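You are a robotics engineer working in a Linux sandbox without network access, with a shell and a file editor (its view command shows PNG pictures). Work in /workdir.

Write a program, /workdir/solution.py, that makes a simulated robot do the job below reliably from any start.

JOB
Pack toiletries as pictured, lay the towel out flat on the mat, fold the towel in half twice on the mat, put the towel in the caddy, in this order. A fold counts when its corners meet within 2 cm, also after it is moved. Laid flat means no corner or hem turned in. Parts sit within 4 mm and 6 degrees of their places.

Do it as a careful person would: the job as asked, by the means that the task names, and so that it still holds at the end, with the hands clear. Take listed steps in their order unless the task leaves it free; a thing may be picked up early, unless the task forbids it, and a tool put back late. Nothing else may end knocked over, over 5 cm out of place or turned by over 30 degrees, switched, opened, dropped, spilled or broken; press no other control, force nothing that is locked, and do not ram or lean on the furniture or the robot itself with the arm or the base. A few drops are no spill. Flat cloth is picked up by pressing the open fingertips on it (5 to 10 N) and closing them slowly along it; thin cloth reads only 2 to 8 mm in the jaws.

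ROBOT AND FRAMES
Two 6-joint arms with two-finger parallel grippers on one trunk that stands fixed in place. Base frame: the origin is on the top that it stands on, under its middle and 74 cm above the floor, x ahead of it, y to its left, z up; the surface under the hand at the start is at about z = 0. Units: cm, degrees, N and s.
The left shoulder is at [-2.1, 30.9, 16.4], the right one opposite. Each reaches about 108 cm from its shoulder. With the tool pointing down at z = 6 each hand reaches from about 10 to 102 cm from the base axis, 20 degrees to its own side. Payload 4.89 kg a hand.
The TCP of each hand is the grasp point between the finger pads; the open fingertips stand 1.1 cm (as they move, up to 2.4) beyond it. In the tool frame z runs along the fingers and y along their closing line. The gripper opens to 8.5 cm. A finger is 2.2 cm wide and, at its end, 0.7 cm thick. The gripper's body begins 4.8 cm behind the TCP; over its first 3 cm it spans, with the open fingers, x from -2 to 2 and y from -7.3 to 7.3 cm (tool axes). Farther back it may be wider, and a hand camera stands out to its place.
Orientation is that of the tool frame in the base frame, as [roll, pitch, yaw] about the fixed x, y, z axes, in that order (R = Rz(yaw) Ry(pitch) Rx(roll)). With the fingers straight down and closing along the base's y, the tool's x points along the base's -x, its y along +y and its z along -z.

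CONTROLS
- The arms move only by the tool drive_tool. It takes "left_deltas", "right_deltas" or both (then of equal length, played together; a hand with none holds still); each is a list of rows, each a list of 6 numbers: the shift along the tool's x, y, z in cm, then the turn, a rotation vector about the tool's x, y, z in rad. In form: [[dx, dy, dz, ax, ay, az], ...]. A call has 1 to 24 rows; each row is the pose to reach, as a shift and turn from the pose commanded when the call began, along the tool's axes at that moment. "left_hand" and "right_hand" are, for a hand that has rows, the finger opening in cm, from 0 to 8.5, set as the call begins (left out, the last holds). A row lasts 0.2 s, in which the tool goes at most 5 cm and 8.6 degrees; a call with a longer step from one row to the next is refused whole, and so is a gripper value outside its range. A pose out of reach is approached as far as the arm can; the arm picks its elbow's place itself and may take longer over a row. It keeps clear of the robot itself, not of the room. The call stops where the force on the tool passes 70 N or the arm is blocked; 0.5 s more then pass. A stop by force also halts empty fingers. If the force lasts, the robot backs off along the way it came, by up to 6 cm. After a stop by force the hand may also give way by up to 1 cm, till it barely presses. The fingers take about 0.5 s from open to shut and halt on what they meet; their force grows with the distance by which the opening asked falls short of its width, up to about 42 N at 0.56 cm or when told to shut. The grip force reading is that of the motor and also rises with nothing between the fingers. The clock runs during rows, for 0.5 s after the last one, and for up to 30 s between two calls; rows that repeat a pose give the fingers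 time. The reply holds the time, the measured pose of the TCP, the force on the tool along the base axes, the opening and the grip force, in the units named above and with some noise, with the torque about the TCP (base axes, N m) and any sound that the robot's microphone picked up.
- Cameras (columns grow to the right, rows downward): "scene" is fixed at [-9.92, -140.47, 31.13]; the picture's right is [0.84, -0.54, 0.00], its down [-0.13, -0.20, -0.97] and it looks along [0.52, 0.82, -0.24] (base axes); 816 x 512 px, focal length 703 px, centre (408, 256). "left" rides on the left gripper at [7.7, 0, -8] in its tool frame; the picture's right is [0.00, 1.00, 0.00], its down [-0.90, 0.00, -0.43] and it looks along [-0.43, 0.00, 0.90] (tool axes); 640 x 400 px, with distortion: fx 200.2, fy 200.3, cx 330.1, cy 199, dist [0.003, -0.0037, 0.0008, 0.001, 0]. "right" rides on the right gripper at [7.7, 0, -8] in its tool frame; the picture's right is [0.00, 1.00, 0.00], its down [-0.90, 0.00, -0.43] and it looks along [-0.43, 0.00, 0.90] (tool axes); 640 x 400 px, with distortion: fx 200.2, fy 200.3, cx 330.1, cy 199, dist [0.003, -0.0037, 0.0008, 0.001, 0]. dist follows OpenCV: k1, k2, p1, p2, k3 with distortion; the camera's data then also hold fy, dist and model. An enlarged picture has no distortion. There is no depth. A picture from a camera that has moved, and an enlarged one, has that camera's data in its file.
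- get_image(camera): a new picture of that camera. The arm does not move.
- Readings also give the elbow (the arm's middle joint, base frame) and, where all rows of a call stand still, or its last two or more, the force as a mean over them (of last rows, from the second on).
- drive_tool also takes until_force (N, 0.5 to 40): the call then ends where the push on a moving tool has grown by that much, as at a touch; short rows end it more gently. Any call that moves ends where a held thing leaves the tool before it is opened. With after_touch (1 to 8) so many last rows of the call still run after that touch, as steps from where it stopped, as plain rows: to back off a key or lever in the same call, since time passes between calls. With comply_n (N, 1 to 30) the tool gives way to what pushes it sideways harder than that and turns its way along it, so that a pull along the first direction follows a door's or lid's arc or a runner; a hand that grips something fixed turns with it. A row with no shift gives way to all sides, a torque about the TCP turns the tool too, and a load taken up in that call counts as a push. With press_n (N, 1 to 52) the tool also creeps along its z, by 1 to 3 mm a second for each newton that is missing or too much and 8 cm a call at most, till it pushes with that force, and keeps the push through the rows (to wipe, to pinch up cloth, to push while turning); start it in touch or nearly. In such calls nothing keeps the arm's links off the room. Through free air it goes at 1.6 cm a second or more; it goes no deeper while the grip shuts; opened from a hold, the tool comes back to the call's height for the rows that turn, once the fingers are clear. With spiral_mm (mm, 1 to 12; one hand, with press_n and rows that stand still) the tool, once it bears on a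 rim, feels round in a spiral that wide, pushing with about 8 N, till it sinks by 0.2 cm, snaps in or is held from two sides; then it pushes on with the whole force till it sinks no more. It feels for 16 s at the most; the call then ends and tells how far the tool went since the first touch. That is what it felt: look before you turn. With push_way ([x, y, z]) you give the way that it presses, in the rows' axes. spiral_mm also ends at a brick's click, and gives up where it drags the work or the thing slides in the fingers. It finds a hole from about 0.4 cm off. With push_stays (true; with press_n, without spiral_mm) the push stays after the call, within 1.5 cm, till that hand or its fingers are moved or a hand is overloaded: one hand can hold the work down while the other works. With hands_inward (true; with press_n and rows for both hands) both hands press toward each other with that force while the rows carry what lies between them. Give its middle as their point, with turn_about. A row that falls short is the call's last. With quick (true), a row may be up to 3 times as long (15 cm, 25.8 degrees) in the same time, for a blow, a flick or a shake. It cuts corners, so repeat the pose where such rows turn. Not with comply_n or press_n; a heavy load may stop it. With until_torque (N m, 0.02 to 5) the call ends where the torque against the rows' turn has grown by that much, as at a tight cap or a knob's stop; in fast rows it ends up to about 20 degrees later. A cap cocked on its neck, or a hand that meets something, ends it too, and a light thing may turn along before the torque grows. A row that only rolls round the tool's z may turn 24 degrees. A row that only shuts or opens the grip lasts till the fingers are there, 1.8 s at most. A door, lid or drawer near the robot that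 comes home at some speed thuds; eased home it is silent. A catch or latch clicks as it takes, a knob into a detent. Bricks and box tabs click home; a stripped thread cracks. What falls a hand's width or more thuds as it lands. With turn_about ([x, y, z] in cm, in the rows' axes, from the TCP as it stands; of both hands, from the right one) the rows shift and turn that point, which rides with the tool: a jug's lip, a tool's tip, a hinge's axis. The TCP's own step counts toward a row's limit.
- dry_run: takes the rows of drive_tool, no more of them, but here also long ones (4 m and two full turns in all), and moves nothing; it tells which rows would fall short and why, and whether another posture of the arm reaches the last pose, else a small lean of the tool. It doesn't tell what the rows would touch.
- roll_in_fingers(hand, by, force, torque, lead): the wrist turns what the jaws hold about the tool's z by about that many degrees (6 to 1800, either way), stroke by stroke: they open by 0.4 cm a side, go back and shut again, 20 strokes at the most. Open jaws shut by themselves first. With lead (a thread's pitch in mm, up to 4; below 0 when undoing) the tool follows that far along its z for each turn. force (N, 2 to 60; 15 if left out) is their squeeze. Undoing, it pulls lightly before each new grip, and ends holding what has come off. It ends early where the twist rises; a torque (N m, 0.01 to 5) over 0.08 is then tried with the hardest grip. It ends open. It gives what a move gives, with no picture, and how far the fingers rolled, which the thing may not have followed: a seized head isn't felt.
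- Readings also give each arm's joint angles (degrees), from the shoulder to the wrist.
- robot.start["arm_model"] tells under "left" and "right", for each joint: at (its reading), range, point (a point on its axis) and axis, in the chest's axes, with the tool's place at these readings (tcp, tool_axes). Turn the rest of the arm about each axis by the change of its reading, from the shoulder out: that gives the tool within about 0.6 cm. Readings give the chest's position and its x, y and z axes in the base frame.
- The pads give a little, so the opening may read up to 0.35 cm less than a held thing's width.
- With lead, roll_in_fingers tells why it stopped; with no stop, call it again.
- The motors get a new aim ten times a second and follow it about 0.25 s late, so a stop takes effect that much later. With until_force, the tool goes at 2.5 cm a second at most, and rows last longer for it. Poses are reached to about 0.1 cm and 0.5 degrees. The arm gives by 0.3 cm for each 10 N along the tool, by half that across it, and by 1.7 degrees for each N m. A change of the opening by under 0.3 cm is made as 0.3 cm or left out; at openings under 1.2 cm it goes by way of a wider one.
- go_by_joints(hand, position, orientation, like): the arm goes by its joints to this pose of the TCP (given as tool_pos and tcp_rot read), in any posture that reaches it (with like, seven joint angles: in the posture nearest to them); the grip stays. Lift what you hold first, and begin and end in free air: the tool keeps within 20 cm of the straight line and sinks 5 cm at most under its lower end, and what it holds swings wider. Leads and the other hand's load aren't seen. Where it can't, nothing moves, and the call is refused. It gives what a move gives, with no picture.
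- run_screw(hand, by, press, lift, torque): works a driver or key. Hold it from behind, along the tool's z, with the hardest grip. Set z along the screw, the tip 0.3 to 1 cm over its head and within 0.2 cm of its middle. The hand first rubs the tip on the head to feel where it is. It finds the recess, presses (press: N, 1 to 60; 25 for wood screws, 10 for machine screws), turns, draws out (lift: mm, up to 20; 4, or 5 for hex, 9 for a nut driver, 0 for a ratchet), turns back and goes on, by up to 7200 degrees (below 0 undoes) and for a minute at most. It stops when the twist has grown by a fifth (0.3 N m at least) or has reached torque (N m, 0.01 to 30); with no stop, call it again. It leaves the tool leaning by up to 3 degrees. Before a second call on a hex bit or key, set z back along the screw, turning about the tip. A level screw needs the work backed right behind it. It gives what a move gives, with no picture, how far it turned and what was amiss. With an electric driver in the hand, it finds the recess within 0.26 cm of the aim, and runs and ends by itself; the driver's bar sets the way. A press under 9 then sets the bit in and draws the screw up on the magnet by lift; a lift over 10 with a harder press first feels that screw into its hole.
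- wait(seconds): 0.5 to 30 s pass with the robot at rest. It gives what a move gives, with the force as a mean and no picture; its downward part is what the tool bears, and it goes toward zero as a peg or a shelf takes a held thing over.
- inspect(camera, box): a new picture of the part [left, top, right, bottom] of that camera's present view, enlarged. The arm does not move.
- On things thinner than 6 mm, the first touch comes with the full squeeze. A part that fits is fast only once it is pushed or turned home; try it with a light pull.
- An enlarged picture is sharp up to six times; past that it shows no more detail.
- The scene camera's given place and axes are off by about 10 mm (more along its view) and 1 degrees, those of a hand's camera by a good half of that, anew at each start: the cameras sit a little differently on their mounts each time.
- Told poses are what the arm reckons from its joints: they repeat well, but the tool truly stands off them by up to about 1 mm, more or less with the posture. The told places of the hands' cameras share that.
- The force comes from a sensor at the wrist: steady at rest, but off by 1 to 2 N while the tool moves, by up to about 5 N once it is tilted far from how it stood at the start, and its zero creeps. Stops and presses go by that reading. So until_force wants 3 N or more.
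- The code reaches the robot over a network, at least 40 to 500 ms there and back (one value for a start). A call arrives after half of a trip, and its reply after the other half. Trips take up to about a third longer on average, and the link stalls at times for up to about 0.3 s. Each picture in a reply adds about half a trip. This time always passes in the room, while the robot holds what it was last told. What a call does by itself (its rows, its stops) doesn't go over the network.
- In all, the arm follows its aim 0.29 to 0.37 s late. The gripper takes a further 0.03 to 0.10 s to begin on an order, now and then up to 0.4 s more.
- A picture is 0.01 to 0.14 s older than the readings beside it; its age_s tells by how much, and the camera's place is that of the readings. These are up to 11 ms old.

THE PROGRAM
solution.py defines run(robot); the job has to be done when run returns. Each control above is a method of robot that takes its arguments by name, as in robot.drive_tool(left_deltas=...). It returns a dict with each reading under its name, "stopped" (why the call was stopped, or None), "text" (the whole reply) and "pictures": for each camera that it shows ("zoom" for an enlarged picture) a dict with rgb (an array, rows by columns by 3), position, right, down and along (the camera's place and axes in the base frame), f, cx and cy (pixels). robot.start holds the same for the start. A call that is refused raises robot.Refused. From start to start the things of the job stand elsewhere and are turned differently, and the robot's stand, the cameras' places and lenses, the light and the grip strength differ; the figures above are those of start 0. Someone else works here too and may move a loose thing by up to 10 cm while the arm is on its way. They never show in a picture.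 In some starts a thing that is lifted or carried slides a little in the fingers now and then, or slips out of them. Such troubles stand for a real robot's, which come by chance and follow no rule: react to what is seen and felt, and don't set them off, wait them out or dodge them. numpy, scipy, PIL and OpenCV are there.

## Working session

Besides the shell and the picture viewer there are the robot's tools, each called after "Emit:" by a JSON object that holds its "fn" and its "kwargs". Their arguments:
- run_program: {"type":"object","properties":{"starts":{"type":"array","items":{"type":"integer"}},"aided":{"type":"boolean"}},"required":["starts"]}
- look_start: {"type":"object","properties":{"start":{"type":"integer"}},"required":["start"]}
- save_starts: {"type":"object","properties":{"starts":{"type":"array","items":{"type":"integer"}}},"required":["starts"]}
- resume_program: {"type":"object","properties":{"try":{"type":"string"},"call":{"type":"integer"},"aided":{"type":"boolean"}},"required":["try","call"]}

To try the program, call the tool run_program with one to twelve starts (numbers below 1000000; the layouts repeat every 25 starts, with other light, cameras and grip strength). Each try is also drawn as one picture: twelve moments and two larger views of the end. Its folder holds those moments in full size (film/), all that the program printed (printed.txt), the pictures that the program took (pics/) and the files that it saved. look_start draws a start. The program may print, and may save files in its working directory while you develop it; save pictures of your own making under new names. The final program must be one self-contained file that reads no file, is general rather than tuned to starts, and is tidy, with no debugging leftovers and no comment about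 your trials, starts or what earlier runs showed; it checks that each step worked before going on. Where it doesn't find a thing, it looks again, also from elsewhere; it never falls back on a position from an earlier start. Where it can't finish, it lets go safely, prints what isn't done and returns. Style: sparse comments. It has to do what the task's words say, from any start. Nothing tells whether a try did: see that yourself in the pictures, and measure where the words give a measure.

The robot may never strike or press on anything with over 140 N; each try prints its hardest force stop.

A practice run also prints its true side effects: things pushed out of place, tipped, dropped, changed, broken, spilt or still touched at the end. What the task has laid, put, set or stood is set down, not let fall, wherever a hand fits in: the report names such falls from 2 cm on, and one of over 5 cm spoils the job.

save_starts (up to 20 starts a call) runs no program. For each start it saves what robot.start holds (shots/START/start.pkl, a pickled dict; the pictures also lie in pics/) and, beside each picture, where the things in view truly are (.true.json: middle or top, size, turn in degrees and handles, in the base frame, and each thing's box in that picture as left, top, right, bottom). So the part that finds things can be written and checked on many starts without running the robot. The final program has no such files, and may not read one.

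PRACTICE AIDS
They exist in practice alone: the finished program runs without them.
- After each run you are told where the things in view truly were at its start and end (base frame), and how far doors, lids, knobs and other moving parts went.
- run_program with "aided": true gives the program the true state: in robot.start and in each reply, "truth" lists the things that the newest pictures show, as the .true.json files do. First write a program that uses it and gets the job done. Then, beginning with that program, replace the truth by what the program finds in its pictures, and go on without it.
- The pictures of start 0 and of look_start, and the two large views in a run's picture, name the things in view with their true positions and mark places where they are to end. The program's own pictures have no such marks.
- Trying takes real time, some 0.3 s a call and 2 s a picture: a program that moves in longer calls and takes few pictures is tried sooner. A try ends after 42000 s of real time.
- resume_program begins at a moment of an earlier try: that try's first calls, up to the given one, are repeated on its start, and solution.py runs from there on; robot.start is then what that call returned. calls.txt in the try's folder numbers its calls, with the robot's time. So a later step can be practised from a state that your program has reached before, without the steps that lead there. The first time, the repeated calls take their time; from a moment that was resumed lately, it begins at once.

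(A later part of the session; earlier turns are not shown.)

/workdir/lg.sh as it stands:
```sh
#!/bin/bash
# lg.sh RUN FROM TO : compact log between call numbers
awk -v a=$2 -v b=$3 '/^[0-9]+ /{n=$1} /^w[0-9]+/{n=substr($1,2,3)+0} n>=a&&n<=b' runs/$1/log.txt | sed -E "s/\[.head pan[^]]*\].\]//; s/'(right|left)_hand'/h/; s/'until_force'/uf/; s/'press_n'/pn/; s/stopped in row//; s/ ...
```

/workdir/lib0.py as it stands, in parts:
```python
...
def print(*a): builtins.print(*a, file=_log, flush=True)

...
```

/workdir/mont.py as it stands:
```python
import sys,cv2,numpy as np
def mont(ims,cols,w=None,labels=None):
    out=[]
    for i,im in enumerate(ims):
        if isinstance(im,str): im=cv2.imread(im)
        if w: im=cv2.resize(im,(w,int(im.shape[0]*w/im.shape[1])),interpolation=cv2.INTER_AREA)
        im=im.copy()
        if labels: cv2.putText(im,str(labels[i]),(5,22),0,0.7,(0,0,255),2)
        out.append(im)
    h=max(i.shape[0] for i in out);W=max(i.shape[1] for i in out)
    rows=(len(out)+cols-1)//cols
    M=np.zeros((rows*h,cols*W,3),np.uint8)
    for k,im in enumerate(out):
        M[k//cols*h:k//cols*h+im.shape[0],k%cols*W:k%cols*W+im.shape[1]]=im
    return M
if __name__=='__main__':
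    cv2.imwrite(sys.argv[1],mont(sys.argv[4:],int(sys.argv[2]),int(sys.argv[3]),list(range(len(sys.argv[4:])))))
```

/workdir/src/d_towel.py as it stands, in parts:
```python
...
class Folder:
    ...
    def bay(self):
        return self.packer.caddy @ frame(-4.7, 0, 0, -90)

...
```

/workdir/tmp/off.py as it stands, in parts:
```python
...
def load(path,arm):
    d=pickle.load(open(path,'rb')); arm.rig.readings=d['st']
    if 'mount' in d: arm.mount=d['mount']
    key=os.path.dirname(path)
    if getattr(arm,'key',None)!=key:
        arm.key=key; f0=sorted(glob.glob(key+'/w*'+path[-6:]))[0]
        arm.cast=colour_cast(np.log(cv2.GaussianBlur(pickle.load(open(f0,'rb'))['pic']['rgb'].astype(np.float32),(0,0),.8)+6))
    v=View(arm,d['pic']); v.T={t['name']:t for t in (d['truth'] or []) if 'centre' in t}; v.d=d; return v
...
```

```bash
cd /workdir && python3 s2.py 094
```

```text
38: f f p0.55 p0.39 @158 once (-0.7 -2.2)(0.5 -1.2) p0.86 @175 twice (0.5 -0.6)(0.5 -1.3)(0.8 -0.9) =1.4 t3.1 @203 END (0.4 -0.7)(0.5 -1.5)(0.9 -0.9) =1.6 t3.7 c1(-14.0 5.6)
39: SB@95:pick f f p0.4 p0.44 @164 once (-0.5 -1.3)(-0.2 -0.5) p0.8 @181 twice (-0.2 0.5)(-0.2 -0.4)(0.1 -0.6) =1.1 t3.5 @209 END (-0.4 0.4)(-0.1 -0.6)(0.2 -0.2) =1.0 t4.0 c1(-14.3 5.9)
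40: f f p0.44 p0.51 @159 once (-0.3 -1.4)(0.0 -0.9) p0.92 @176 twice (0.0 0.0)(0.0 -0.9)(0.5 -0.8) =0.9 t3.4 @210 END (-0.2 -0.1)(0.1 -1.0)(0.5 -0.7) =1.0 t3.7 c1(-14.6 6.7)
41: f f p0.46 p0.34 @157 once (-0.5 -1.9)(0.4 -0.7) p0.76 @176 twice (0.4 0.1)(0.3 -0.7)(0.6 -0.8) =1.0 t3.1 @204 END (0.3 -0.5)(0.1 -0.6)(0.6 -0.9) =1.1 t3.8 c1(-13.9 6.6)
42: f f p0.45 p0.48 @160 once (0.1 -1.1)(0.0 -0.3) p0.8 @181 twice (12.1 16.4)(0.0 -0.3)(1.4 -2.8) =22.0 t5.6 # UNFINISHED the corners of the second fold don't meet
43: SB@53:pick f f p0.4 p0.43 @162 once (-0.3 -1.8)(0.4 -0.8) p0.83 @181 twice (0.1 -0.4)(0.3 -0.9)(0.7 -1.4) =1.6 t3.2 @209 END (-0.2 -0.5)(0.2 -0.9)(0.5 -1.1) =1.2 t3.6 c1(-13.5 6.1)
44: f f p0.44 p0.6 @162 once (0.0 -1.3)(-0.1 -0.8) p0.96 @181 twice (0.3 0.4)(-0.1 -0.8)(1.2 -2.0) =2.6 t3.6 REACH@186 REACH@187 # UNFINISHED the right arm was stopped on its way REACH@188
45: f f p0.47 p0.47 @157 once (-0.4 -1.4)(-0.3 -0.8) p1.08 @174 twice (-0.2 0.5)(-0.2 -0.8)(0.2 -0.2) =1.3 t3.5 @209 END (-0.5 0.6)(-0.2 -0.9)(0.1 -0.1) =1.5 t3.8 c1(-14.0 7.6)
46: f f p0.47 p0.65 @152 once (-0.3 -1.2)(-0.5 -0.6) p1.16 @171 twice (0.0 0.6)(-0.5 -0.6)(0.3 -0.4) =1.3 t3.6 @198 END (-0.6 1.5)(-0.4 -0.6)(0.2 0.3) =2.1 t4.0 c1(-15.0 5.9)
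48: f f p0.44 p0.64 @161 once (-0.7 -1.7)(0.2 -1.0) p1.12 @180 twice (0.4 -0.7)(0.1 -1.0)(0.3 -1.3) =1.3 t3.2 @208 END (0.3 -1.1)(-0.0 -1.2)(0.4 -1.0) =1.2 t3.6 c1(-13.8 6.9)
52: SB@22:pack STOP@93 SB@93:carry f f p0.55 p0.67 @177 once (-0.3 -1.6)(0.2 -0.7) p1.16 @196 twice (0.2 0.6)(0.2 -0.8)(0.7 -0.2) =1.4 t3.3 @223 END (0.0 0.2)(0.1 -1.1)(0.7 -0.5) =1.3 t3.8 c1(-14.0 5.5)
54: SB@94:pick f f p0.52 p0.61 @166 once (-0.7 -1.6)(0.3 -1.1) p0.87 @187 twice (0.5 -1.7)(0.2 -1.1)(0.3 -2.5) =2.5 t3.3 @214 END (0.1 -2.5)(-0.0 -1.3)(0.2 -2.7) =2.7 t3.8 c1(-12.3 7.3)
```

```bash
cd /workdir
cat > tmp/f2.py <<'E'
import sys,glob,re,ast,numpy as np
for d in sorted(glob.glob('runs/%s_*'%sys.argv[1])):
    L=open(d+'/log.txt').read().split('\n'); i=max([k for k,l in enumerate(L) if 'STAGE once' in l]+[0]); j=[k for k,l in enumerate(L) if 'STAGE twice' in l]
    if not j: continue
    out=[d.split('start')[1]]; c=None; who=''; seq=[]
    for l in L[i:j[0]]:
        if l.startswith('      = towel'): c=np.array(ast.literal_eval(l[l.index('[['):l.index(']]')+2])); seq.append((who,c))
        if re.match(r'\d+ ',l): who=l.split()[1]
        if 'WIDTH' in l: out.append('W%.1f/%.2f'%(float(re.findall(r'-?[\d.]+',l)[1]),float(l.split()[-1]))); held=c
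    f=lambda c:'[c0 %.1f,%.1f c3 %.1f,%.1f c1 %.1f]'%(c[0,1]-c[1,1],c[0,2],c[3,1]-c[1,1],c[3,2],c[1,1]-held[1,1])
    rel=[c for w,c in seq if w in('lift','let_go')][-1]
    print(*out,'held',f(held),'rel',f(rel),'end',f(c), L[j[0]-1].split('] [')[1])
E
python3 tmp/f2.py 094; python3 tmp/f2.py 077; ./lg.sh 094_start44 185 186 420 | grep -v '^ *=' | tail -1
```

```text
38 W9.1/23.06 held [c0 11.8,2.9 c3 11.4,5.3 c1 0.0] rel [c0 -0.6,2.1 c3 -0.9,1.5 c1 0.0] end [c0 -0.6,2.1 c3 -0.9,1.5 c1 0.0] 22.18 20.37
39 W9.2/22.75 held [c0 12.2,3.8 c3 12.6,5.9 c1 0.0] rel [c0 10.5,3.0 c3 9.0,5.8 c1 0.0] end [c0 0.5,2.7 c3 -0.6,1.8 c1 0.0] 22.28 20.71
40 W9.1/23.01 held [c0 12.0,3.6 c3 12.0,5.6 c1 0.0] rel [c0 9.9,3.2 c3 7.4,5.8 c1 0.0] end [c0 0.0,2.5 c3 -0.8,1.6 c1 0.0] 21.12 20.29
41 W9.5/23.09 W9.1/23.07 held [c0 12.3,4.0 c3 12.1,6.2 c1 0.0] rel [c0 0.1,2.4 c3 -0.8,1.8 c1 0.0] end [c0 0.1,2.4 c3 -0.8,1.8 c1 0.0] 22.48 20.23
42 W9.4/26.56 W5.5/24.36 W5.9/24.28 held [c0 21.1,3.7 c3 9.4,2.7 c1 0.0] rel [c0 21.1,3.6 c3 8.5,2.2 c1 0.0] end [c0 16.4,3.6 c3 -2.8,2.6 c1 -4.5] 25.42 19.24
43 W8.9/23.26 W8.7/23.26 held [c0 11.4,3.1 c3 11.6,5.2 c1 0.0] rel [c0 -0.4,2.2 c3 -1.4,1.5 c1 0.0] end [c0 -0.4,2.2 c3 -1.4,1.5 c1 0.0] 22.28 20.51
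44 W10.0/23.72 W8.6/23.30 held [c0 8.7,4.5 c3 10.5,4.9 c1 0.0] rel [c0 8.9,3.0 c3 9.2,3.8 c1 0.0] end [c0 0.4,2.3 c3 -2.0,1.9 c1 0.0] 23.38 20.58
45 W9.2/23.05 held [c0 12.7,3.5 c3 12.3,5.4 c1 0.0] rel [c0 10.9,3.3 c3 7.8,6.0 c1 0.0] end [c0 0.5,2.2 c3 -0.2,1.6 c1 0.0] 21.46 20.99
46 W9.3/23.05 W9.0/22.96 held [c0 12.0,3.4 c3 12.3,5.8 c1 0.0] rel [c0 0.6,2.2 c3 -0.4,1.6 c1 0.0] end [c0 0.6,2.2 c3 -0.4,1.6 c1 0.0] 21.37 21.33
48 W9.2/23.38 W8.6/23.28 held [c0 11.7,3.5 c3 11.3,5.3 c1 0.0] rel [c0 -0.7,2.1 c3 -1.3,1.5 c1 0.0] end [c0 -0.7,2.1 c3 -1.3,1.5 c1 0.0] 21.51 20.35
52 W8.9/22.76 W9.2/22.97 held [c0 12.8,3.3 c3 12.5,5.3 c1 0.0] rel [c0 10.4,3.4 c3 7.5,5.7 c1 0.0] end [c0 0.6,2.2 c3 -0.2,1.6 c1 0.0] 21.24 20.81
54 W9.4/23.74 W8.4/23.73 W7.9/23.39 held [c0 10.6,4.0 c3 10.5,6.1 c1 0.0] rel [c0 -1.7,1.9 c3 -2.5,1.1 c1 0.0] end [c0 -1.7,1.9 c3 -2.5,1.1 c1 0.0] 21.22 21.29
31 W9.4/23.13 W9.0/23.00 held [c0 12.3,4.0 c3 12.5,6.3 c1 0.0] rel [c0 10.2,3.1 c3 9.0,6.0 c1 0.0] end [c0 0.5,2.5 c3 -0.7,1.5 c1 0.0] 21.61 21.12
32 W9.1/23.32 W8.6/23.18 held [c0 10.8,3.4 c3 11.1,6.1 c1 0.0] rel [c0 9.1,3.1 c3 7.1,5.9 c1 0.0] end [c0 -0.7,2.2 c3 -1.5,1.5 c1 0.0] 21.52 21.06
33 W9.8/22.97 W9.3/22.99 held [c0 8.7,4.1 c3 12.1,4.5 c1 0.0] rel [c0 3.7,2.4 c3 -0.7,2.1 c1 0.0] end [c0 2.6,2.5 c3 -0.7,2.0 c1 0.0] 19.71 20.1 
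34 W9.1/22.99 held [c0 12.0,3.8 c3 12.4,6.3 c1 0.0] rel [c0 10.1,3.1 c3 8.3,6.1 c1 0.0] end [c0 0.2,2.5 c3 -0.7,1.6 c1 0.0] 21.49 20.61
35 W9.2/23.07 held [c0 11.9,3.2 c3 12.5,5.8 c1 0.0] rel [c0 10.3,3.0 c3 8.9,5.9 c1 0.0] end [c0 0.3,2.1 c3 -0.6,1.6 c1 0.0] 21.52 20.61
36 W9.2/23.33 W8.6/23.18 held [c0 11.7,4.0 c3 11.6,6.4 c1 0.0] rel [c0 -0.3,2.2 c3 -1.4,1.4 c1 0.0] end [c0 -0.3,2.2 c3 -1.4,1.4 c1 0.0] 21.4  20.74
37 W9.4/23.41 W8.6/23.18 held [c0 10.7,2.8 c3 11.1,5.4 c1 0.0] rel [c0 9.0,3.0 c3 7.1,5.9 c1 0.0] end [c0 -0.5,2.2 c3 -1.5,1.4 c1 0.0] 21.02 20.48
47 W8.8/23.37 W8.5/23.44 held [c0 12.1,3.8 c3 12.2,5.6 c1 0.0] rel [c0 -0.2,2.1 c3 -1.4,1.5 c1 0.0] end [c0 -0.2,2.1 c3 -1.4,1.5 c1 0.0] 21.59 21.41
49 W8.6/22.85 W9.0/23.16 held [c0 12.4,3.4 c3 11.9,5.5 c1 0.0] rel [c0 10.9,3.1 c3 9.4,5.2 c1 0.0] end [c0 -0.2,2.4 c3 -1.6,1.3 c1 0.0] 21.99 20.83
54 W9.8/24.16 W8.2/23.73 W7.8/23.74 held [c0 10.0,5.0 c3 9.2,8.5 c1 0.0] rel [c0 -1.6,2.1 c3 -2.0,1.5 c1 0.0] end [c0 -1.6,2.1 c3 -2.0,1.5 c1 0.0] 21.38 20.68
186 <genexpr> r t=379.4 p=[34.91,24.9,15.04] r=[139.9,-4.2,-4.3] F=[-1.9,-1.1,-0.8] o=6.0 g=0.1 {h: 6.0} ['right hand out of reach,approached as far as the arm can: row 14 (row 14: joint 3 at its end (1 is at the shoulder); short by 0.8 cm and 5.0 degrees)']
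```

```bash
cd /workdir && cat > tmp/f3.py <<'E'
import sys,glob,re,ast,numpy as np
for d in sorted(glob.glob('runs/%s_*'%sys.argv[1])):
    L=open(d+'/log.txt').read().split('\n'); i=max([k for k,l in enumerate(L) if 'STAGE once' in l]+[0])
    if not i: continue
    out=[d.split('start')[1]]; who=''
    P=lambda l:np.array(ast.literal_eval(l[l.index('[['):l.index(']]')+2]))
    c0=[P(l) for l in L[:i] if l.startswith('      = towel')][-1]
    for l in L[i:]:
        if re.match(r'\d+ ',l):
            who=l.split()[1]
            if who=='let_go': break
            g=lambda k:re.search(' '+k+r'=(\[.*?\]|\S+)',l).group(1)
            if who=='touch': t=float(g('t')); p=np.array(eval(g('p')))
            if who=='pinch': out.append('%s at%s dt%.1f'%(l.split()[2],(p-c0[0]*(1,1,0)).round(1),float(g('t'))-t))
            if who in('pinch','lift','bring_over'): out.append(g('o')+'/'+g('g')[:2])
        if l.startswith('      = towel') and who=='pinch': c=P(l)-c0; out.append('d0%s d3%s'%(c[0].round(1),c[3].round(1)))
        if 'WIDTH' in l: break
    print(*out)
E
python3 tmp/f3.py 094 | sed 's/  */ /g'; python3 tmp/f3.py 077| sed 's/  */ /g'; python3 - <<'E'
import glob,pickle,cv2,re
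from mont import mont
ims=[];nm=[]
for d in ('094_start42','094_start44','077_start33','094_start54','094_start40','094_start46'):
    fs=sorted(glob.glob(f'runs/{d}/w*.pkl')); k=max(i for i,f in enumerate(fs) if 'look_closely' in f)
    ims.append(pickle.load(open(fs[k+1],'rb'))['pic']['rgb'][...,::-1]); nm.append(d)
cv2.imwrite('tmp/m.jpg',mont(ims,3,520,nm))
E
```

```text
38 r at[ 7. -4.2 3. ] dt2.4 0.86/28 d0[ 1.9 0.5 -0.1] d3[ 1.5 1.7 -0.4] 0.86/28 0.86/28
39 r at[ 6.8 -4.5 3. ] dt2.2 0.8/30 d0[ 1.5 -0.2 -0.1] d3[1.9 1.2 0.7] 0.8/29 0.76/29
40 r at[ 7.1 -4.1 3. ] dt2.4 0.92/23 d0[ 1.4 0.1 -0.1] d3[1.6 1.3 0. ] 0.88/23 0.88/23
41 l at[ 7.1 -4.2 3. ] dt2.3 0.76/28 d0[3.3 0.2 1.5] d3[3. 1.7 1.4] 0.76/28 0.76/27
42 r at[ 7.1 -4.1 3. ] dt6.0 0.8/5. d0[ 0.7 -0.6 0.1] d3[ 3.7 0.8 -0.2] 0.7/3. 0.45/26
43 l at[ 7. -4.1 2.9] dt2.4 0.83/33 d0[ 1.9 0.6 -0.1] d3[ 1.8 1.7 -0.5] 0.83/32 0.83/33
44 l at[ 7.4 -3.8 3. ] dt2.8 0.96/20 d0[ 0.7 -1.5 0.1] d3[1.8 0.8 0.6] 0.84/18 0.8/17
45 r at[ 7. -4.2 3. ] dt2.9 1.08/19 d0[1.9 0.7 0.5] d3[1.9 1.5 0.3] 1.04/19 1.04/19
46 r at[ 6.9 -4.1 3. ] dt2.8 1.16/18 d0[ 1.1 -0.3 -0.1] d3[1.9 1.1 0.5] 1.01/15 0.91/13
48 l at[ 7. -4.2 2.9] dt2.2 1.12/24 d0[ 1.9 0.6 -0.1] d3[ 1.5 1.5 -0.4] 1.08/23 1.08/23
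52 r at[ 7. -4.2 3. ] dt2.6 1.16/19 d0[1.9 0.7 0.1] d3[ 1.6 1.5 -0.2] 1.13/19 1.13/19
54 l at[ 6.8 -4.7 3. ] dt2.2 0.87/26 d0[ 2.4 -0.5 1.7] d3[2.4 1. 1.2] 0.84/25 0.75/23
30 l at[ 7. -4.2 3.1] dt5.9 0.59/15 d0[ 1.1 -0.1 0.2] d3[1.7 1.2 0.8] 0.43/39
31 r at[ 7.1 -4.3 3. ] dt3.0 0.93/44 d0[ 1.5 -0.3 0.8] d3[2.3 1.1 1.3] 0.89/41 0.81/37
32 l at[ 7. -4.3 3. ] dt2.2 0.77/39 d0[ 1.9 0.1 -0.1] d3[ 2.1 1.3 -0.6] 0.77/39 0.77/38
33 r at[ 7.3 -3.8 3. ] dt2.1 0.84/41 d0[ 0.1 -2.8 0.1] d3[ 1.3 0.9 -0.6] 0.76/39 0.73/37
34 r at[ 7. -4.2 3. ] dt2.7 0.8/35 d0[ 1.2 -0.3 -0.1] d3[2.1 1.3 1. ] 0.76/35 0.76/35
35 r at[ 6.8 -4.3 3. ] dt3.0 0.84/42 d0[ 1.2 -0.3 -0.1] d3[1.6 1.2 0.3] 0.79/41 0.76/40
36 l at[ 7. -4.2 2.9] dt2.7 0.85/23 d0[3.4 0.1 1.8] d3[2.8 1.1 1.6] 0.81/22 0.81/22
37 l at[ 6.9 -4.3 3. ] dt2.6 0.84/26 d0[ 2.4 0.2 -0.1] d3[ 2. 1.2 -0.5] 0.84/26 0.84/27
44 l at[ 7.2 -4. 3. ] dt2.4 0.64/16 d0[ 0.3 -1.4 0. ] d3[2.9 1.1 1. ] 0.56/14
47 l at[ 7. -4.3 3. ] dt2.4 0.79/44 d0[1.9 0.5 0.4] d3[2.3 1.4 0.1] 0.76/43 0.76/42
49 r at[ 7. -4.2 2.9] dt2.9 0.99/23 d0[1.8 0.8 0.2] d3[2.2 1.4 0.2] 0.92/22 0.88/21
54 l at[ 6.5 -5.1 3. ] dt2.4 0.72/24 d0[ 3.5 -0.4 2.2] d3[3.1 0.6 3.7] 0.67/23 0.67/23
```

View /workdir/tmp/m.jpg

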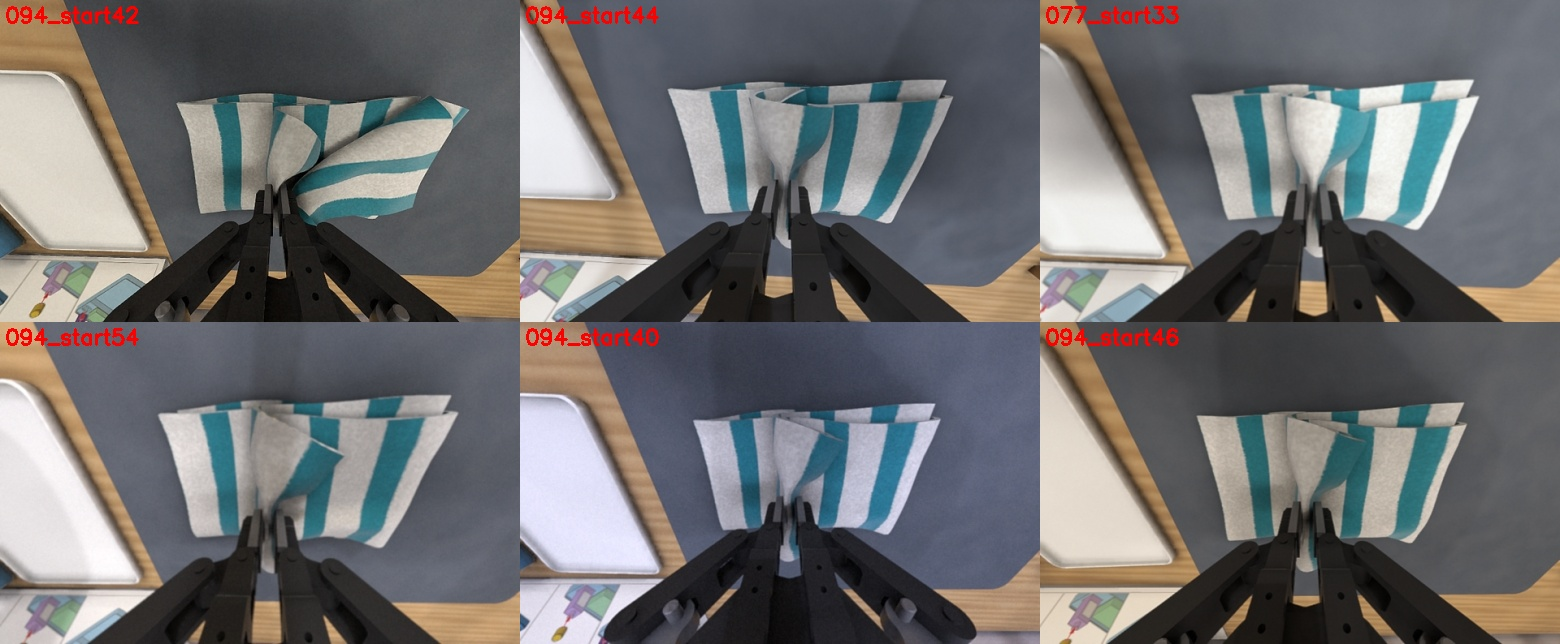

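```bash
cd /workdir && cat src/d_towel.py
```

```text
# ---------------------------------------------------------------- the towel

CORNERS = np.array([(-1, 1), (-1, -1), (1, -1), (1, 1)])


class Towel:
    """The towel as one picture shows it. Places are (x, y) in a frame that lies on the table."""

    def __init__(self, view, base, level=0.5):
        self.view, self.base, self.level = view, base, level
        self.area = self.patch()
        contours, _ = cv2.findContours(self.area, cv2.RETR_EXTERNAL, cv2.CHAIN_APPROX_NONE)
        expect(contours)
        self.pixels = np.vstack(contours)[:, 0]

    def patch(self):
        """The teal stripes and the white between them, which is brighter and warmer than the mat."""
        view = self.view
        teal = view.mask(TEAL) & view.silhouette([block(56, 90, 0, 0)], frame(30.5, self.base[1, 3] + 8))
        away = cv2.distanceTransform(1 - teal, cv2.DIST_L2, 3)
        whiteness = cv2.GaussianBlur(view.log @ np.float32([2, 1, -2]), (0, 0), 0.8)
        plain = view.neutral & (view.hand == 0) & (away > 3)
        expect((plain & (away < 12)).sum() > 100)
        bright = np.percentile(whiteness[plain & (away < 12)], 85)
        dark = np.percentile(whiteness[plain & (away < 70)], 25)
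        white = view.neutral & (whiteness > bright - np.clip(0.55 * (bright - dark), 0.3, 0.7))
        blend = (away < 5) & (abs(wrap(view.hue - TEAL.hue)) < TEAL.spread) & (view.saturation > 0.28)
        mask = cv2.morphologyEx(teal | (white | blend) & (view.hand == 0), cv2.MORPH_CLOSE, np.ones((7, 7)))
        count, labels = cv2.connectedComponents(cv2.morphologyEx(mask, cv2.MORPH_OPEN, np.ones((3, 3))))
        shares = np.bincount(labels[teal > 0], minlength=count)
        return ((labels > 0) & (shares[labels] > 0.1 * teal.sum())).astype(np.uint8)

    def centred(self):
        """The same in the towel's own frame, at the height that its folds give it."""
        _, sides, yaw = cv2.minAreaRect(self.outline().astype(np.float32))
        self.base = self.base @ frame(yaw=wrap(yaw + 90 * np.argmin(sides), 180))
        self.level = (0.5, 1.0, 1.8)[self.folds]
        corners = self.corners
        self.base = self.base @ frame(*corners.mean(0), 0, bearing(CORNERS[:, 1] @ corners) - 90)
        return self

    def is_cut_off(self):
        return self.area.sum() > self.area[1:-1, 1:-1].sum()

    def outline(self, level=None):
        return apply(inv(self.base), self.view.ground(self.pixels, level or self.level))[:, :2]

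    def corner(self, ahead, left):
        points = self.outline()
        return points[np.argmax(points @ (ahead, left))]

    @property
    def corners(self):
        return np.array([self.corner(*signs) for signs in CORNERS])

    @property
    def ends(self):
        return norm(self.corners[[0, 1]] - self.corners[[3, 2]], axis=1)

    @property
    def edges(self):
        return norm(self.corners[[0, 3]] - self.corners[[1, 2]], axis=1)

    @property
    def folds(self):
        return 0 if self.ends.max() > 20 else 1 if self.edges.max() > 35 else 2

    def span(self, signs, axis, level):
        """From a corner along an axis to the crease, just inside the towel's edge."""
        inward = (self.corner(*signs) - self.outline(level)) * signs
        return inward[abs(inward[:, 1 - axis] - 4) < 2, axis].max(initial=0)

    def from_above(self, image):
        """The image around the towel, a millimetre to the pixel; rows run along y."""
        grid = np.meshgrid(np.arange(-20, 20, 0.1), np.arange(-28, 28, 0.1), [self.level], indexing="ij")
        return self.view.sample(image, apply(self.base, np.stack(grid, -1)[:, :, 0]))

    def bare_end(self):
        """Folded twice: how much of the lower half's white end shows beyond the upper half's teal one."""
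        white, teal = (self.from_above(mask)[160:240].argmax(1)
                       for mask in (self.area, self.area & self.view.mask(TEAL)))
        return np.percentile(teal - white, 90) / 10

    def is_smooth(self):
        """The stripes' edges run straight across, unless a hem is turned in."""
        inner = cv2.erode(self.from_above(self.area), np.ones((31, 31))) > 0
        stripes = self.from_above(self.view.log[..., 1] - self.view.log[..., 0])
        across, along = np.abs(np.gradient(cv2.GaussianBlur(stripes, (0, 0), 1.5)))
        edges = inner & (np.hypot(across, along) > 0.04)
        note("jog", 100 * (edges & (across > along)).sum() / (1 + edges.sum()))
        return (edges & (across > along)).sum() < 0.02 * edges.sum()


def arc(start, end, height):
    """Points along a half ellipse."""
    angles = np.linspace(0, np.pi, 21)[1:, None]
    return start + np.subtract(end, start) * (1 - np.cos(angles)) / 2 + np.sin(angles) * (0, 0, height)


def lower_tip(base, x, z, lean, opening=1.5):
    """A hand that leans out along a frame's x, its lower fingertip at this place in the frame."""
    return base @ frame(x, 0, z, 0, lean) @ tool(-opening / 2, 0, tip_reach(opening), 90)


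class Folder:
    """Lays the towel on the mat, folds it twice and puts it in the caddy.

    Points are those of the fingertips, in the frame that the towel had at the last overview.
    """

    def __init__(self, rig, packer):
        self.rig, self.packer = rig, packer
        self.mat = self.towel = self.near = self.far = None

    def run(self):
        self.find_mat()
        for turn in range(14):
            try:
                if self.advance(self.overview(), turn):
                    return
            except Setback:
                note("SETBACK", where())
                self.let_go()
        raise Unfinished("the towel would not lie as it should")

    def advance(self, towel, turn):
        """Takes the step that the towel's state calls for; tells whether it is in the caddy."""
        ends, edges = towel.ends, towel.edges
        note("sides", ends, edges, inv(self.mat) @ towel.base)
        if towel.folds == 0:
            note("STAGE flat")
            if self.slide_to(3, 1.8, 3):
                pass
            elif ends.min() > 26.3 and edges.min() > 42.3 and towel.is_smooth():
                self.fold_once()
            else:
                self.smooth()
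        elif towel.folds == 1:
            note("STAGE once")
            if self.slide_to(-1.5, 4.5, 10):
                pass
            elif not towel.is_smooth():
                self.turn_hem_out(towel.corners, 3 * (turn % 2))
            elif ends.max() < 15 and edges.max() < 46.3:
                self.fold_twice()
            else:
                raise Unfinished("the corners of the first fold don't meet")
        else:
            note("STAGE twice", towel.bare_end())
            if towel.bare_end() > 2.5:
                self.turn_end_out(towel.corner(-1, -1))
            elif ends.max() < 17 and edges.max() < 25:
                return self.stow()
            else:
                raise Unfinished("the corners of the second fold don't meet")
        return False

    # finding

    def find_mat(self):
        """Finds the mat with the right hand's camera and calibrates the left hand's camera on it."""
        left, right = self.rig.left, self.rig.right
        for y in (min(self.packer.caddy[1, 3] + 55, 5), -30, 0, -55):
            right.travel(tool(40, y, 32), 22, opening=8.5)
            views = [right.look()]
            for rough, sighting in views[0].candidates(MAT):
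                pose = fit([sighting], nearest_turn(rough @ frame(yaw=90), 0), ON_LEVEL)
                if sighting.agreement(pose) > 0.8 and sighting.misfit(pose) < 2:
                    self.mat = pose
            if self.mat is not None:
                break
        else:
            raise Unfinished("the mat was not found")
        y = self.mat[1, 3]
        note("mat", self.mat)
        self.park(right)
        for pose in (tool(42, y + 20, 16, -90), tool(41, y + 4, 26), tool(42, y + 2, 22, 70)):
            left.travel(pose, 26)
            views.append(left.look())
        found, gap = calibrate(left, views, {MAT: self.mat})
        note("left calibrated", gap, found[MAT], spot(left.mount), turn_between(np.eye(4), left.mount))
        self.near, self.far = (left, right) if y > 2 else (right, left)

    def park(self, arm):
        y = self.mat[1, 3]
        arm.travel(tool(36, max(y + 50, 45), 32) if arm.side > 0 else tool(40, min(y - 45, -45), 28), 26)

    def overview(self):
        self.park(self.far)
        middle = self.mat @ frame(0, 4)
        for _ in range(3):
            self.near.travel(tool(np.clip(middle[0, 3] + 3, 33, 45), middle[1, 3], 28), 22, opening=8.5)
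            self.towel = Towel(self.near.look(spot(middle)), self.mat).centred()
            if not self.towel.is_cut_off():
                break
            middle = self.towel.base
        return self.towel

    def look(self, arm):
        return Towel(arm.look(), self.towel.base, self.towel.level)

    def look_closely(self, arm, signs):
        """A corner's place as seen from where the hand is; it must lie where the overview showed it."""
        corner = self.look(arm).corner(*signs)
        note("closely", corner, corner - self.towel.corner(*signs))
        expect(norm(corner - self.towel.corner(*signs)) < 1.5)
        return corner

    # moving

    def tips(self, arm, point, turn, opening):
        """With a turn of 90 the jaws close along x and the camera is on the outer side."""
        return arm.within_reach(self.towel.base @ tool(*point, -turn * arm.side)) @ frame(z=-tip_reach(opening))

    def approach(self, points, turn, opening):
        for arm in (self.near, self.far):
            if arm in points:
                arm.travel(self.tips(arm, points[arm], turn, opening), 22, opening=opening)

    def move(self, ways, turn, opening, step=4.0):
        """Moves the fingertips of each hand through its points, all hands together."""
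        poses = {arm: [self.tips(arm, point, turn, opening) for point in way] for arm, way in ways.items()}
        paths = {arm: arm.path(*way, way[-1], step=step) for arm, way in poses.items()}
        expect(self.rig.drive(paths, opening=opening or None))

    def touch(self, places, level, turn, opening):
        self.move({arm: [(*place, level + 4), (*place, level + 1.2)] for arm, place in places.items()}, turn, opening, 3)
        for arm in places:
            arm.move(shifted(arm.pose, z=-3), step=0.4, until_force=3.5)

    def lift(self, arms, by):
        return self.rig.drive({arm: arm.path(*[shifted(arm.pose, z=by)] * 2) for arm in arms})

    def pinch(self, places, layers, turn, opening):
        """Presses the open fingertips on the cloth and closes them along it."""
        self.touch(places, 0.5 * layers, turn, opening)
        self.rig.drive({arm: [arm.pose] * 2 for arm in places}, opening=0, press_n=7)
        self.lift(places, 0.6)
        if any(arm.opening < 0.29 * layers for arm in places):
            for share in (0, 0.4, 0.7, 1):
                self.rig.drive({arm: [arm.pose] * 4 for arm in places}, opening=share * opening, press_n=7)
            raise Setback

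    def let_go(self):
        arms = (self.near, self.far)
        self.rig.drive({arm: [arm.pose] for arm in arms}, opening=4.8)
        self.lift(arms, 4)

    # laying out

    def slide_to(self, ahead, slack, skew):
        """Unless the towel lies about there on the mat, both hands draw it there."""
        goal = self.mat @ frame(ahead, 0.5)
        if apart(goal, self.towel.base) < slack and abs(heading(goal) - heading(self.towel.base)) < skew:
            return False
        left = 13 if self.towel.folds else 7
        self.draw({self.rig.left: (0, left), self.rig.right: (0, left - 26.5)}, goal, 90)
        return True

    def draw(self, places, goal, turn):
        """Slides the towel to the goal under fingertips that press on it."""
        shift = goal @ inv(self.towel.base)
        self.approach({arm: (*place, 7) for arm, place in places.items()}, turn, 7.5)
        self.touch(places, self.towel.level, turn, 7.5)
        self.rig.drive({arm: arm.path(*[shift @ arm.pose] * 2, step=1.2) for arm in places}, press_n=5)
        self.lift(places, 5)

    def smooth(self):
        """Strokes from the middle out past the corners, just above the cloth."""
        arms = (self.near, self.far)
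        self.approach({arm: (0, 11 * arm.side, 6) for arm in arms}, 0, 1.5)
        for ahead in (-1, 1):
            stroke = np.array([(3, 11, 4), (3, 11, 0.9), (14, 22, 0.9), (14, 22, 4)])
            self.move({arm: stroke * (ahead * arm.side, arm.side, 1) for arm in arms}, 0, 1.5, 1.5)

    # folding

    def fold_once(self):
        """Both hands bring the far corners onto the near ones, a little to the right of them:
        the second fold shifts the inner layers back."""
        towel, arms = self.towel, (self.near, self.far)
        self.approach({arm: (*towel.corner(1, arm.side) - (6, 7 * arm.side), 5) for arm in arms}, 90, 4.8)
        grips = {arm: self.look_closely(arm, (1, arm.side)) - (2.75, 2.4 * arm.side) for arm in arms}
        self.pinch(grips, 1, 90, 4.8)
        holds = {self.rig.left: (6.3, -3.25), self.rig.right: (7.05, 1.3)}

        def aim(arm, hand):
            held = self.look(arm)
            corner, span = held.corner(-1, arm.side), held.span((-1, arm.side), 0, 1.2)
            note("WIDTH", arm.name[0], hand - corner, span)
            goal = corner + holds[arm]
            return corner, goal + (0.6 * (hand[0] - 2 * (span - 13.5) - goal[0]), 0)

        ends = {arm: towel.corner(-1, arm.side) + holds[arm] + (2, 0) for arm in arms}
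        corners = self.bring_over(grips, ends, aim, 90, (0.8, 3.1, 6))
        self.let_go()
        self.turn_hem_out([corners[self.rig.left], corners[self.rig.right]])

    def fold_twice(self):
        """One hand brings the left end onto the right one."""
        towel, arm = self.towel, self.near
        self.approach({arm: (*towel.corner(-1, 1) + (7, -4.2), 6)}, 0, 5)
        grip = self.look_closely(arm, (-1, 1)) + (6.9, -4.1)
        self.pinch({arm: grip}, 2, 0, 5)

        def aim(arm, hand):
            held = self.look(arm)
            corner, span = held.corner(-1, -1), held.span((-1, -1), 1, 1.6)
            note("WIDTH", hand - corner, span)
            goal = corner + (7.0, 8.8)
            return corner, goal + (0, 0.5 * (hand[1] - 2 * (span - 23.05) - goal[1]))

        corners = self.bring_over({arm: grip}, {arm: towel.corner(-1, -1) + (7.3, 11)}, aim, 0, (1.2, 5.1, 9))
        self.let_go()
        self.turn_end_out(corners[arm])

    def bring_over(self, grips, ends, aim, turn, heights):
        """Swings the held edge over and swings again till the crease lies right.

        aim tells, for a hand at a place, the corner that it goes to and where the hand should be.
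        """
        low, high, bow = heights
        ways = {arm: arc((*grips[arm], low), (*end, high), bow) for arm, end in ends.items()}
        self.move(ways, turn, 0)
        for _ in range(3):
            aims = {arm: aim(arm, way[-1, :2]) for arm, way in ways.items()}
            shifts = {arm: np.append(aims[arm][1] - way[-1, :2], 0) for arm, way in ways.items()}
            error = max(map(norm, shifts.values()))
            if error > 5:
                break
            back = 7 if error > 0.35 else 1
            self.move({arm: [*way[:-back - 1:-1], *way[-back:] + shifts[arm]] for arm, way in ways.items()}, turn, 0)
            ways = {arm: way + shifts[arm] for arm, way in ways.items()}
            if back == 1:
                break
        return {arm: corner for arm, (corner, _) in aims.items()}

    def turn_hem_out(self, corners, inset=0):
        """A hem that was pinched from above falls back on the fold; the fingers catch its edge and lift it over."""
        stroke = [(11.3, 7), (11.3, 2.3), (10.3, 1.5), (6.8, 1.5), (5.5, 2.4), (4, 2.9), (0.5, 2.9), (0.5, 6)]
        starts = {self.rig.left: corners[0] - (0, 7.7 + inset), self.rig.right: corners[1] + (0, 6.5 + inset)}
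        self.rake({arm: [(x + ahead, y, z) for ahead, z in stroke] for arm, (x, y) in starts.items()}, 0, 8)

    def turn_end_out(self, corner):
        stroke = [(17, 8), (15.5, 3), (9, 2.8), (6.5, 3.8), (3, 4), (3, 8)]
        self.rake({self.near: [(*corner + (6.5, left), z) for left, z in stroke]}, 90, 5.5)

    def rake(self, ways, turn, opening):
        if any(arm.pose[2, 3] > 16 for arm in ways):
            self.approach({arm: way[0] for arm, way in ways.items()}, turn, opening)
        self.move({arm: way[:1] for arm, way in ways.items()}, turn, opening)
        self.move(ways, turn, opening, 0.9)

    # stowing

    def stow(self):
        """Hanging would shift the layers, so the right hand leads the towel into the bay by its crease."""
        arm, place = self.rig.right, self.towel.base
        self.park(self.rig.left)
        for _ in range(8):
            arm.travel(arm.within_reach(place @ tool(0, 1, 19, 90)), opening=7.5)
            view = arm.look()
            if apart(place, self.bay) < 15:
                self.packer.follow_caddy(view)
            self.towel = Towel(view, place).centred()
            place = self.towel.base
            distance, skew = apart(place, self.bay), norm(turn_between(place, self.bay))
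            note("STAGE stow", inv(self.bay) @ place, self.towel.corners, REL("seen", place))
            if distance < 1.3 and skew < 8:
                note("STAGE stowed")
                return True
            if distance < 9 and skew < 45:
                place = self.bay
                self.draw({arm: (0, 0)}, place, 90)
                continue
            if self.take_crease():
                place = self.lead_in()
            arm.stay(2, opening=4)
            arm.move(arm.pose @ frame(z=-6), step=1)
        raise Unfinished("the towel would not go into the caddy")

    @property
    def bay(self):
        return self.packer.caddy @ frame(-4.7, 0, 0, -90)

    def take_crease(self):
        """Gets one finger under the round crease and shuts the other on it; tells whether four layers are held."""
        arm, outline = self.rig.right, self.towel.outline()
        crease = self.towel.base @ frame(0, outline[abs(outline[:, 0]) < 1.5, 1].max(), 0, 90)
        arm.travel(lower_tip(crease, 3, 3, 45, 6), opening=6)
        arm.move(lower_tip(crease, 1, 0.65, 45, 6), lower_tip(crease, -1.6, 0.65, 45, 6), step=0.4)
        for opening, *place in ((4, -1.6, 0.8, 45), (2.5, -1.8, 1, 38), (0, -2.2, 1.3, 25)):
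            arm.move(lower_tip(crease, *place, max(opening, 1.5)), opening=opening)
        arm.move(lower_tip(crease, -2.5, 3, 25), step=0.4)
        note(REL(f"pinched {arm.opening}", self.towel.base))
        return arm.opening > 0.7

    def lead_in(self):
        """The towel's open end stays down like a sledge: it is swung round, drawn over the rim and swung square.
        Returns about where the towel lies in the end."""
        arm, sledge = self.rig.right, self.towel.base @ frame(0, -4.5, 0, 90)
        for share, lean in ((0.35, 25), (1, 0)):
            goal = self.packer.caddy @ frame(-7.8, yaw=6)
            way = spot(goal) - spot(sledge)
            swing = [frame(*spot(sledge), yaw) for yaw in np.linspace(heading(sledge), bearing(way), 3)]
            sledge = shifted(swing[-1], *share * way)
            if not self.lead([*swing, sledge], lean):
                break
            note(REL(f"led {share}", sledge @ frame(yaw=-90)))
            if share < 1:
                self.packer.follow_caddy(arm.look())
                note("caddy", self.packer.caddy)
        else:
            self.lead([sledge, goal], 0)
        crease = frame(*apply(arm.pose, (0, 0, tip_reach(1)))[:2], 0, heading(arm.pose) - 90)
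        arm.move(arm.within_reach(lower_tip(crease, 2.7, 3.8, 10)), step=1)
        return crease @ frame(-5, yaw=-90)

    def lead(self, stops, lean):
        """Takes the sledge through these poses while the hand comes upright from its lean."""
        arm = self.rig.right
        way = [pose for a, b in zip(stops, stops[1:]) for pose in line(a, b, 1.4)]
        return arm.move(*(arm.within_reach(lower_tip(pose, 12, 8.5, max(0, lean - 2 * row)))
                          for row, pose in enumerate(way)), step=1.7)
```

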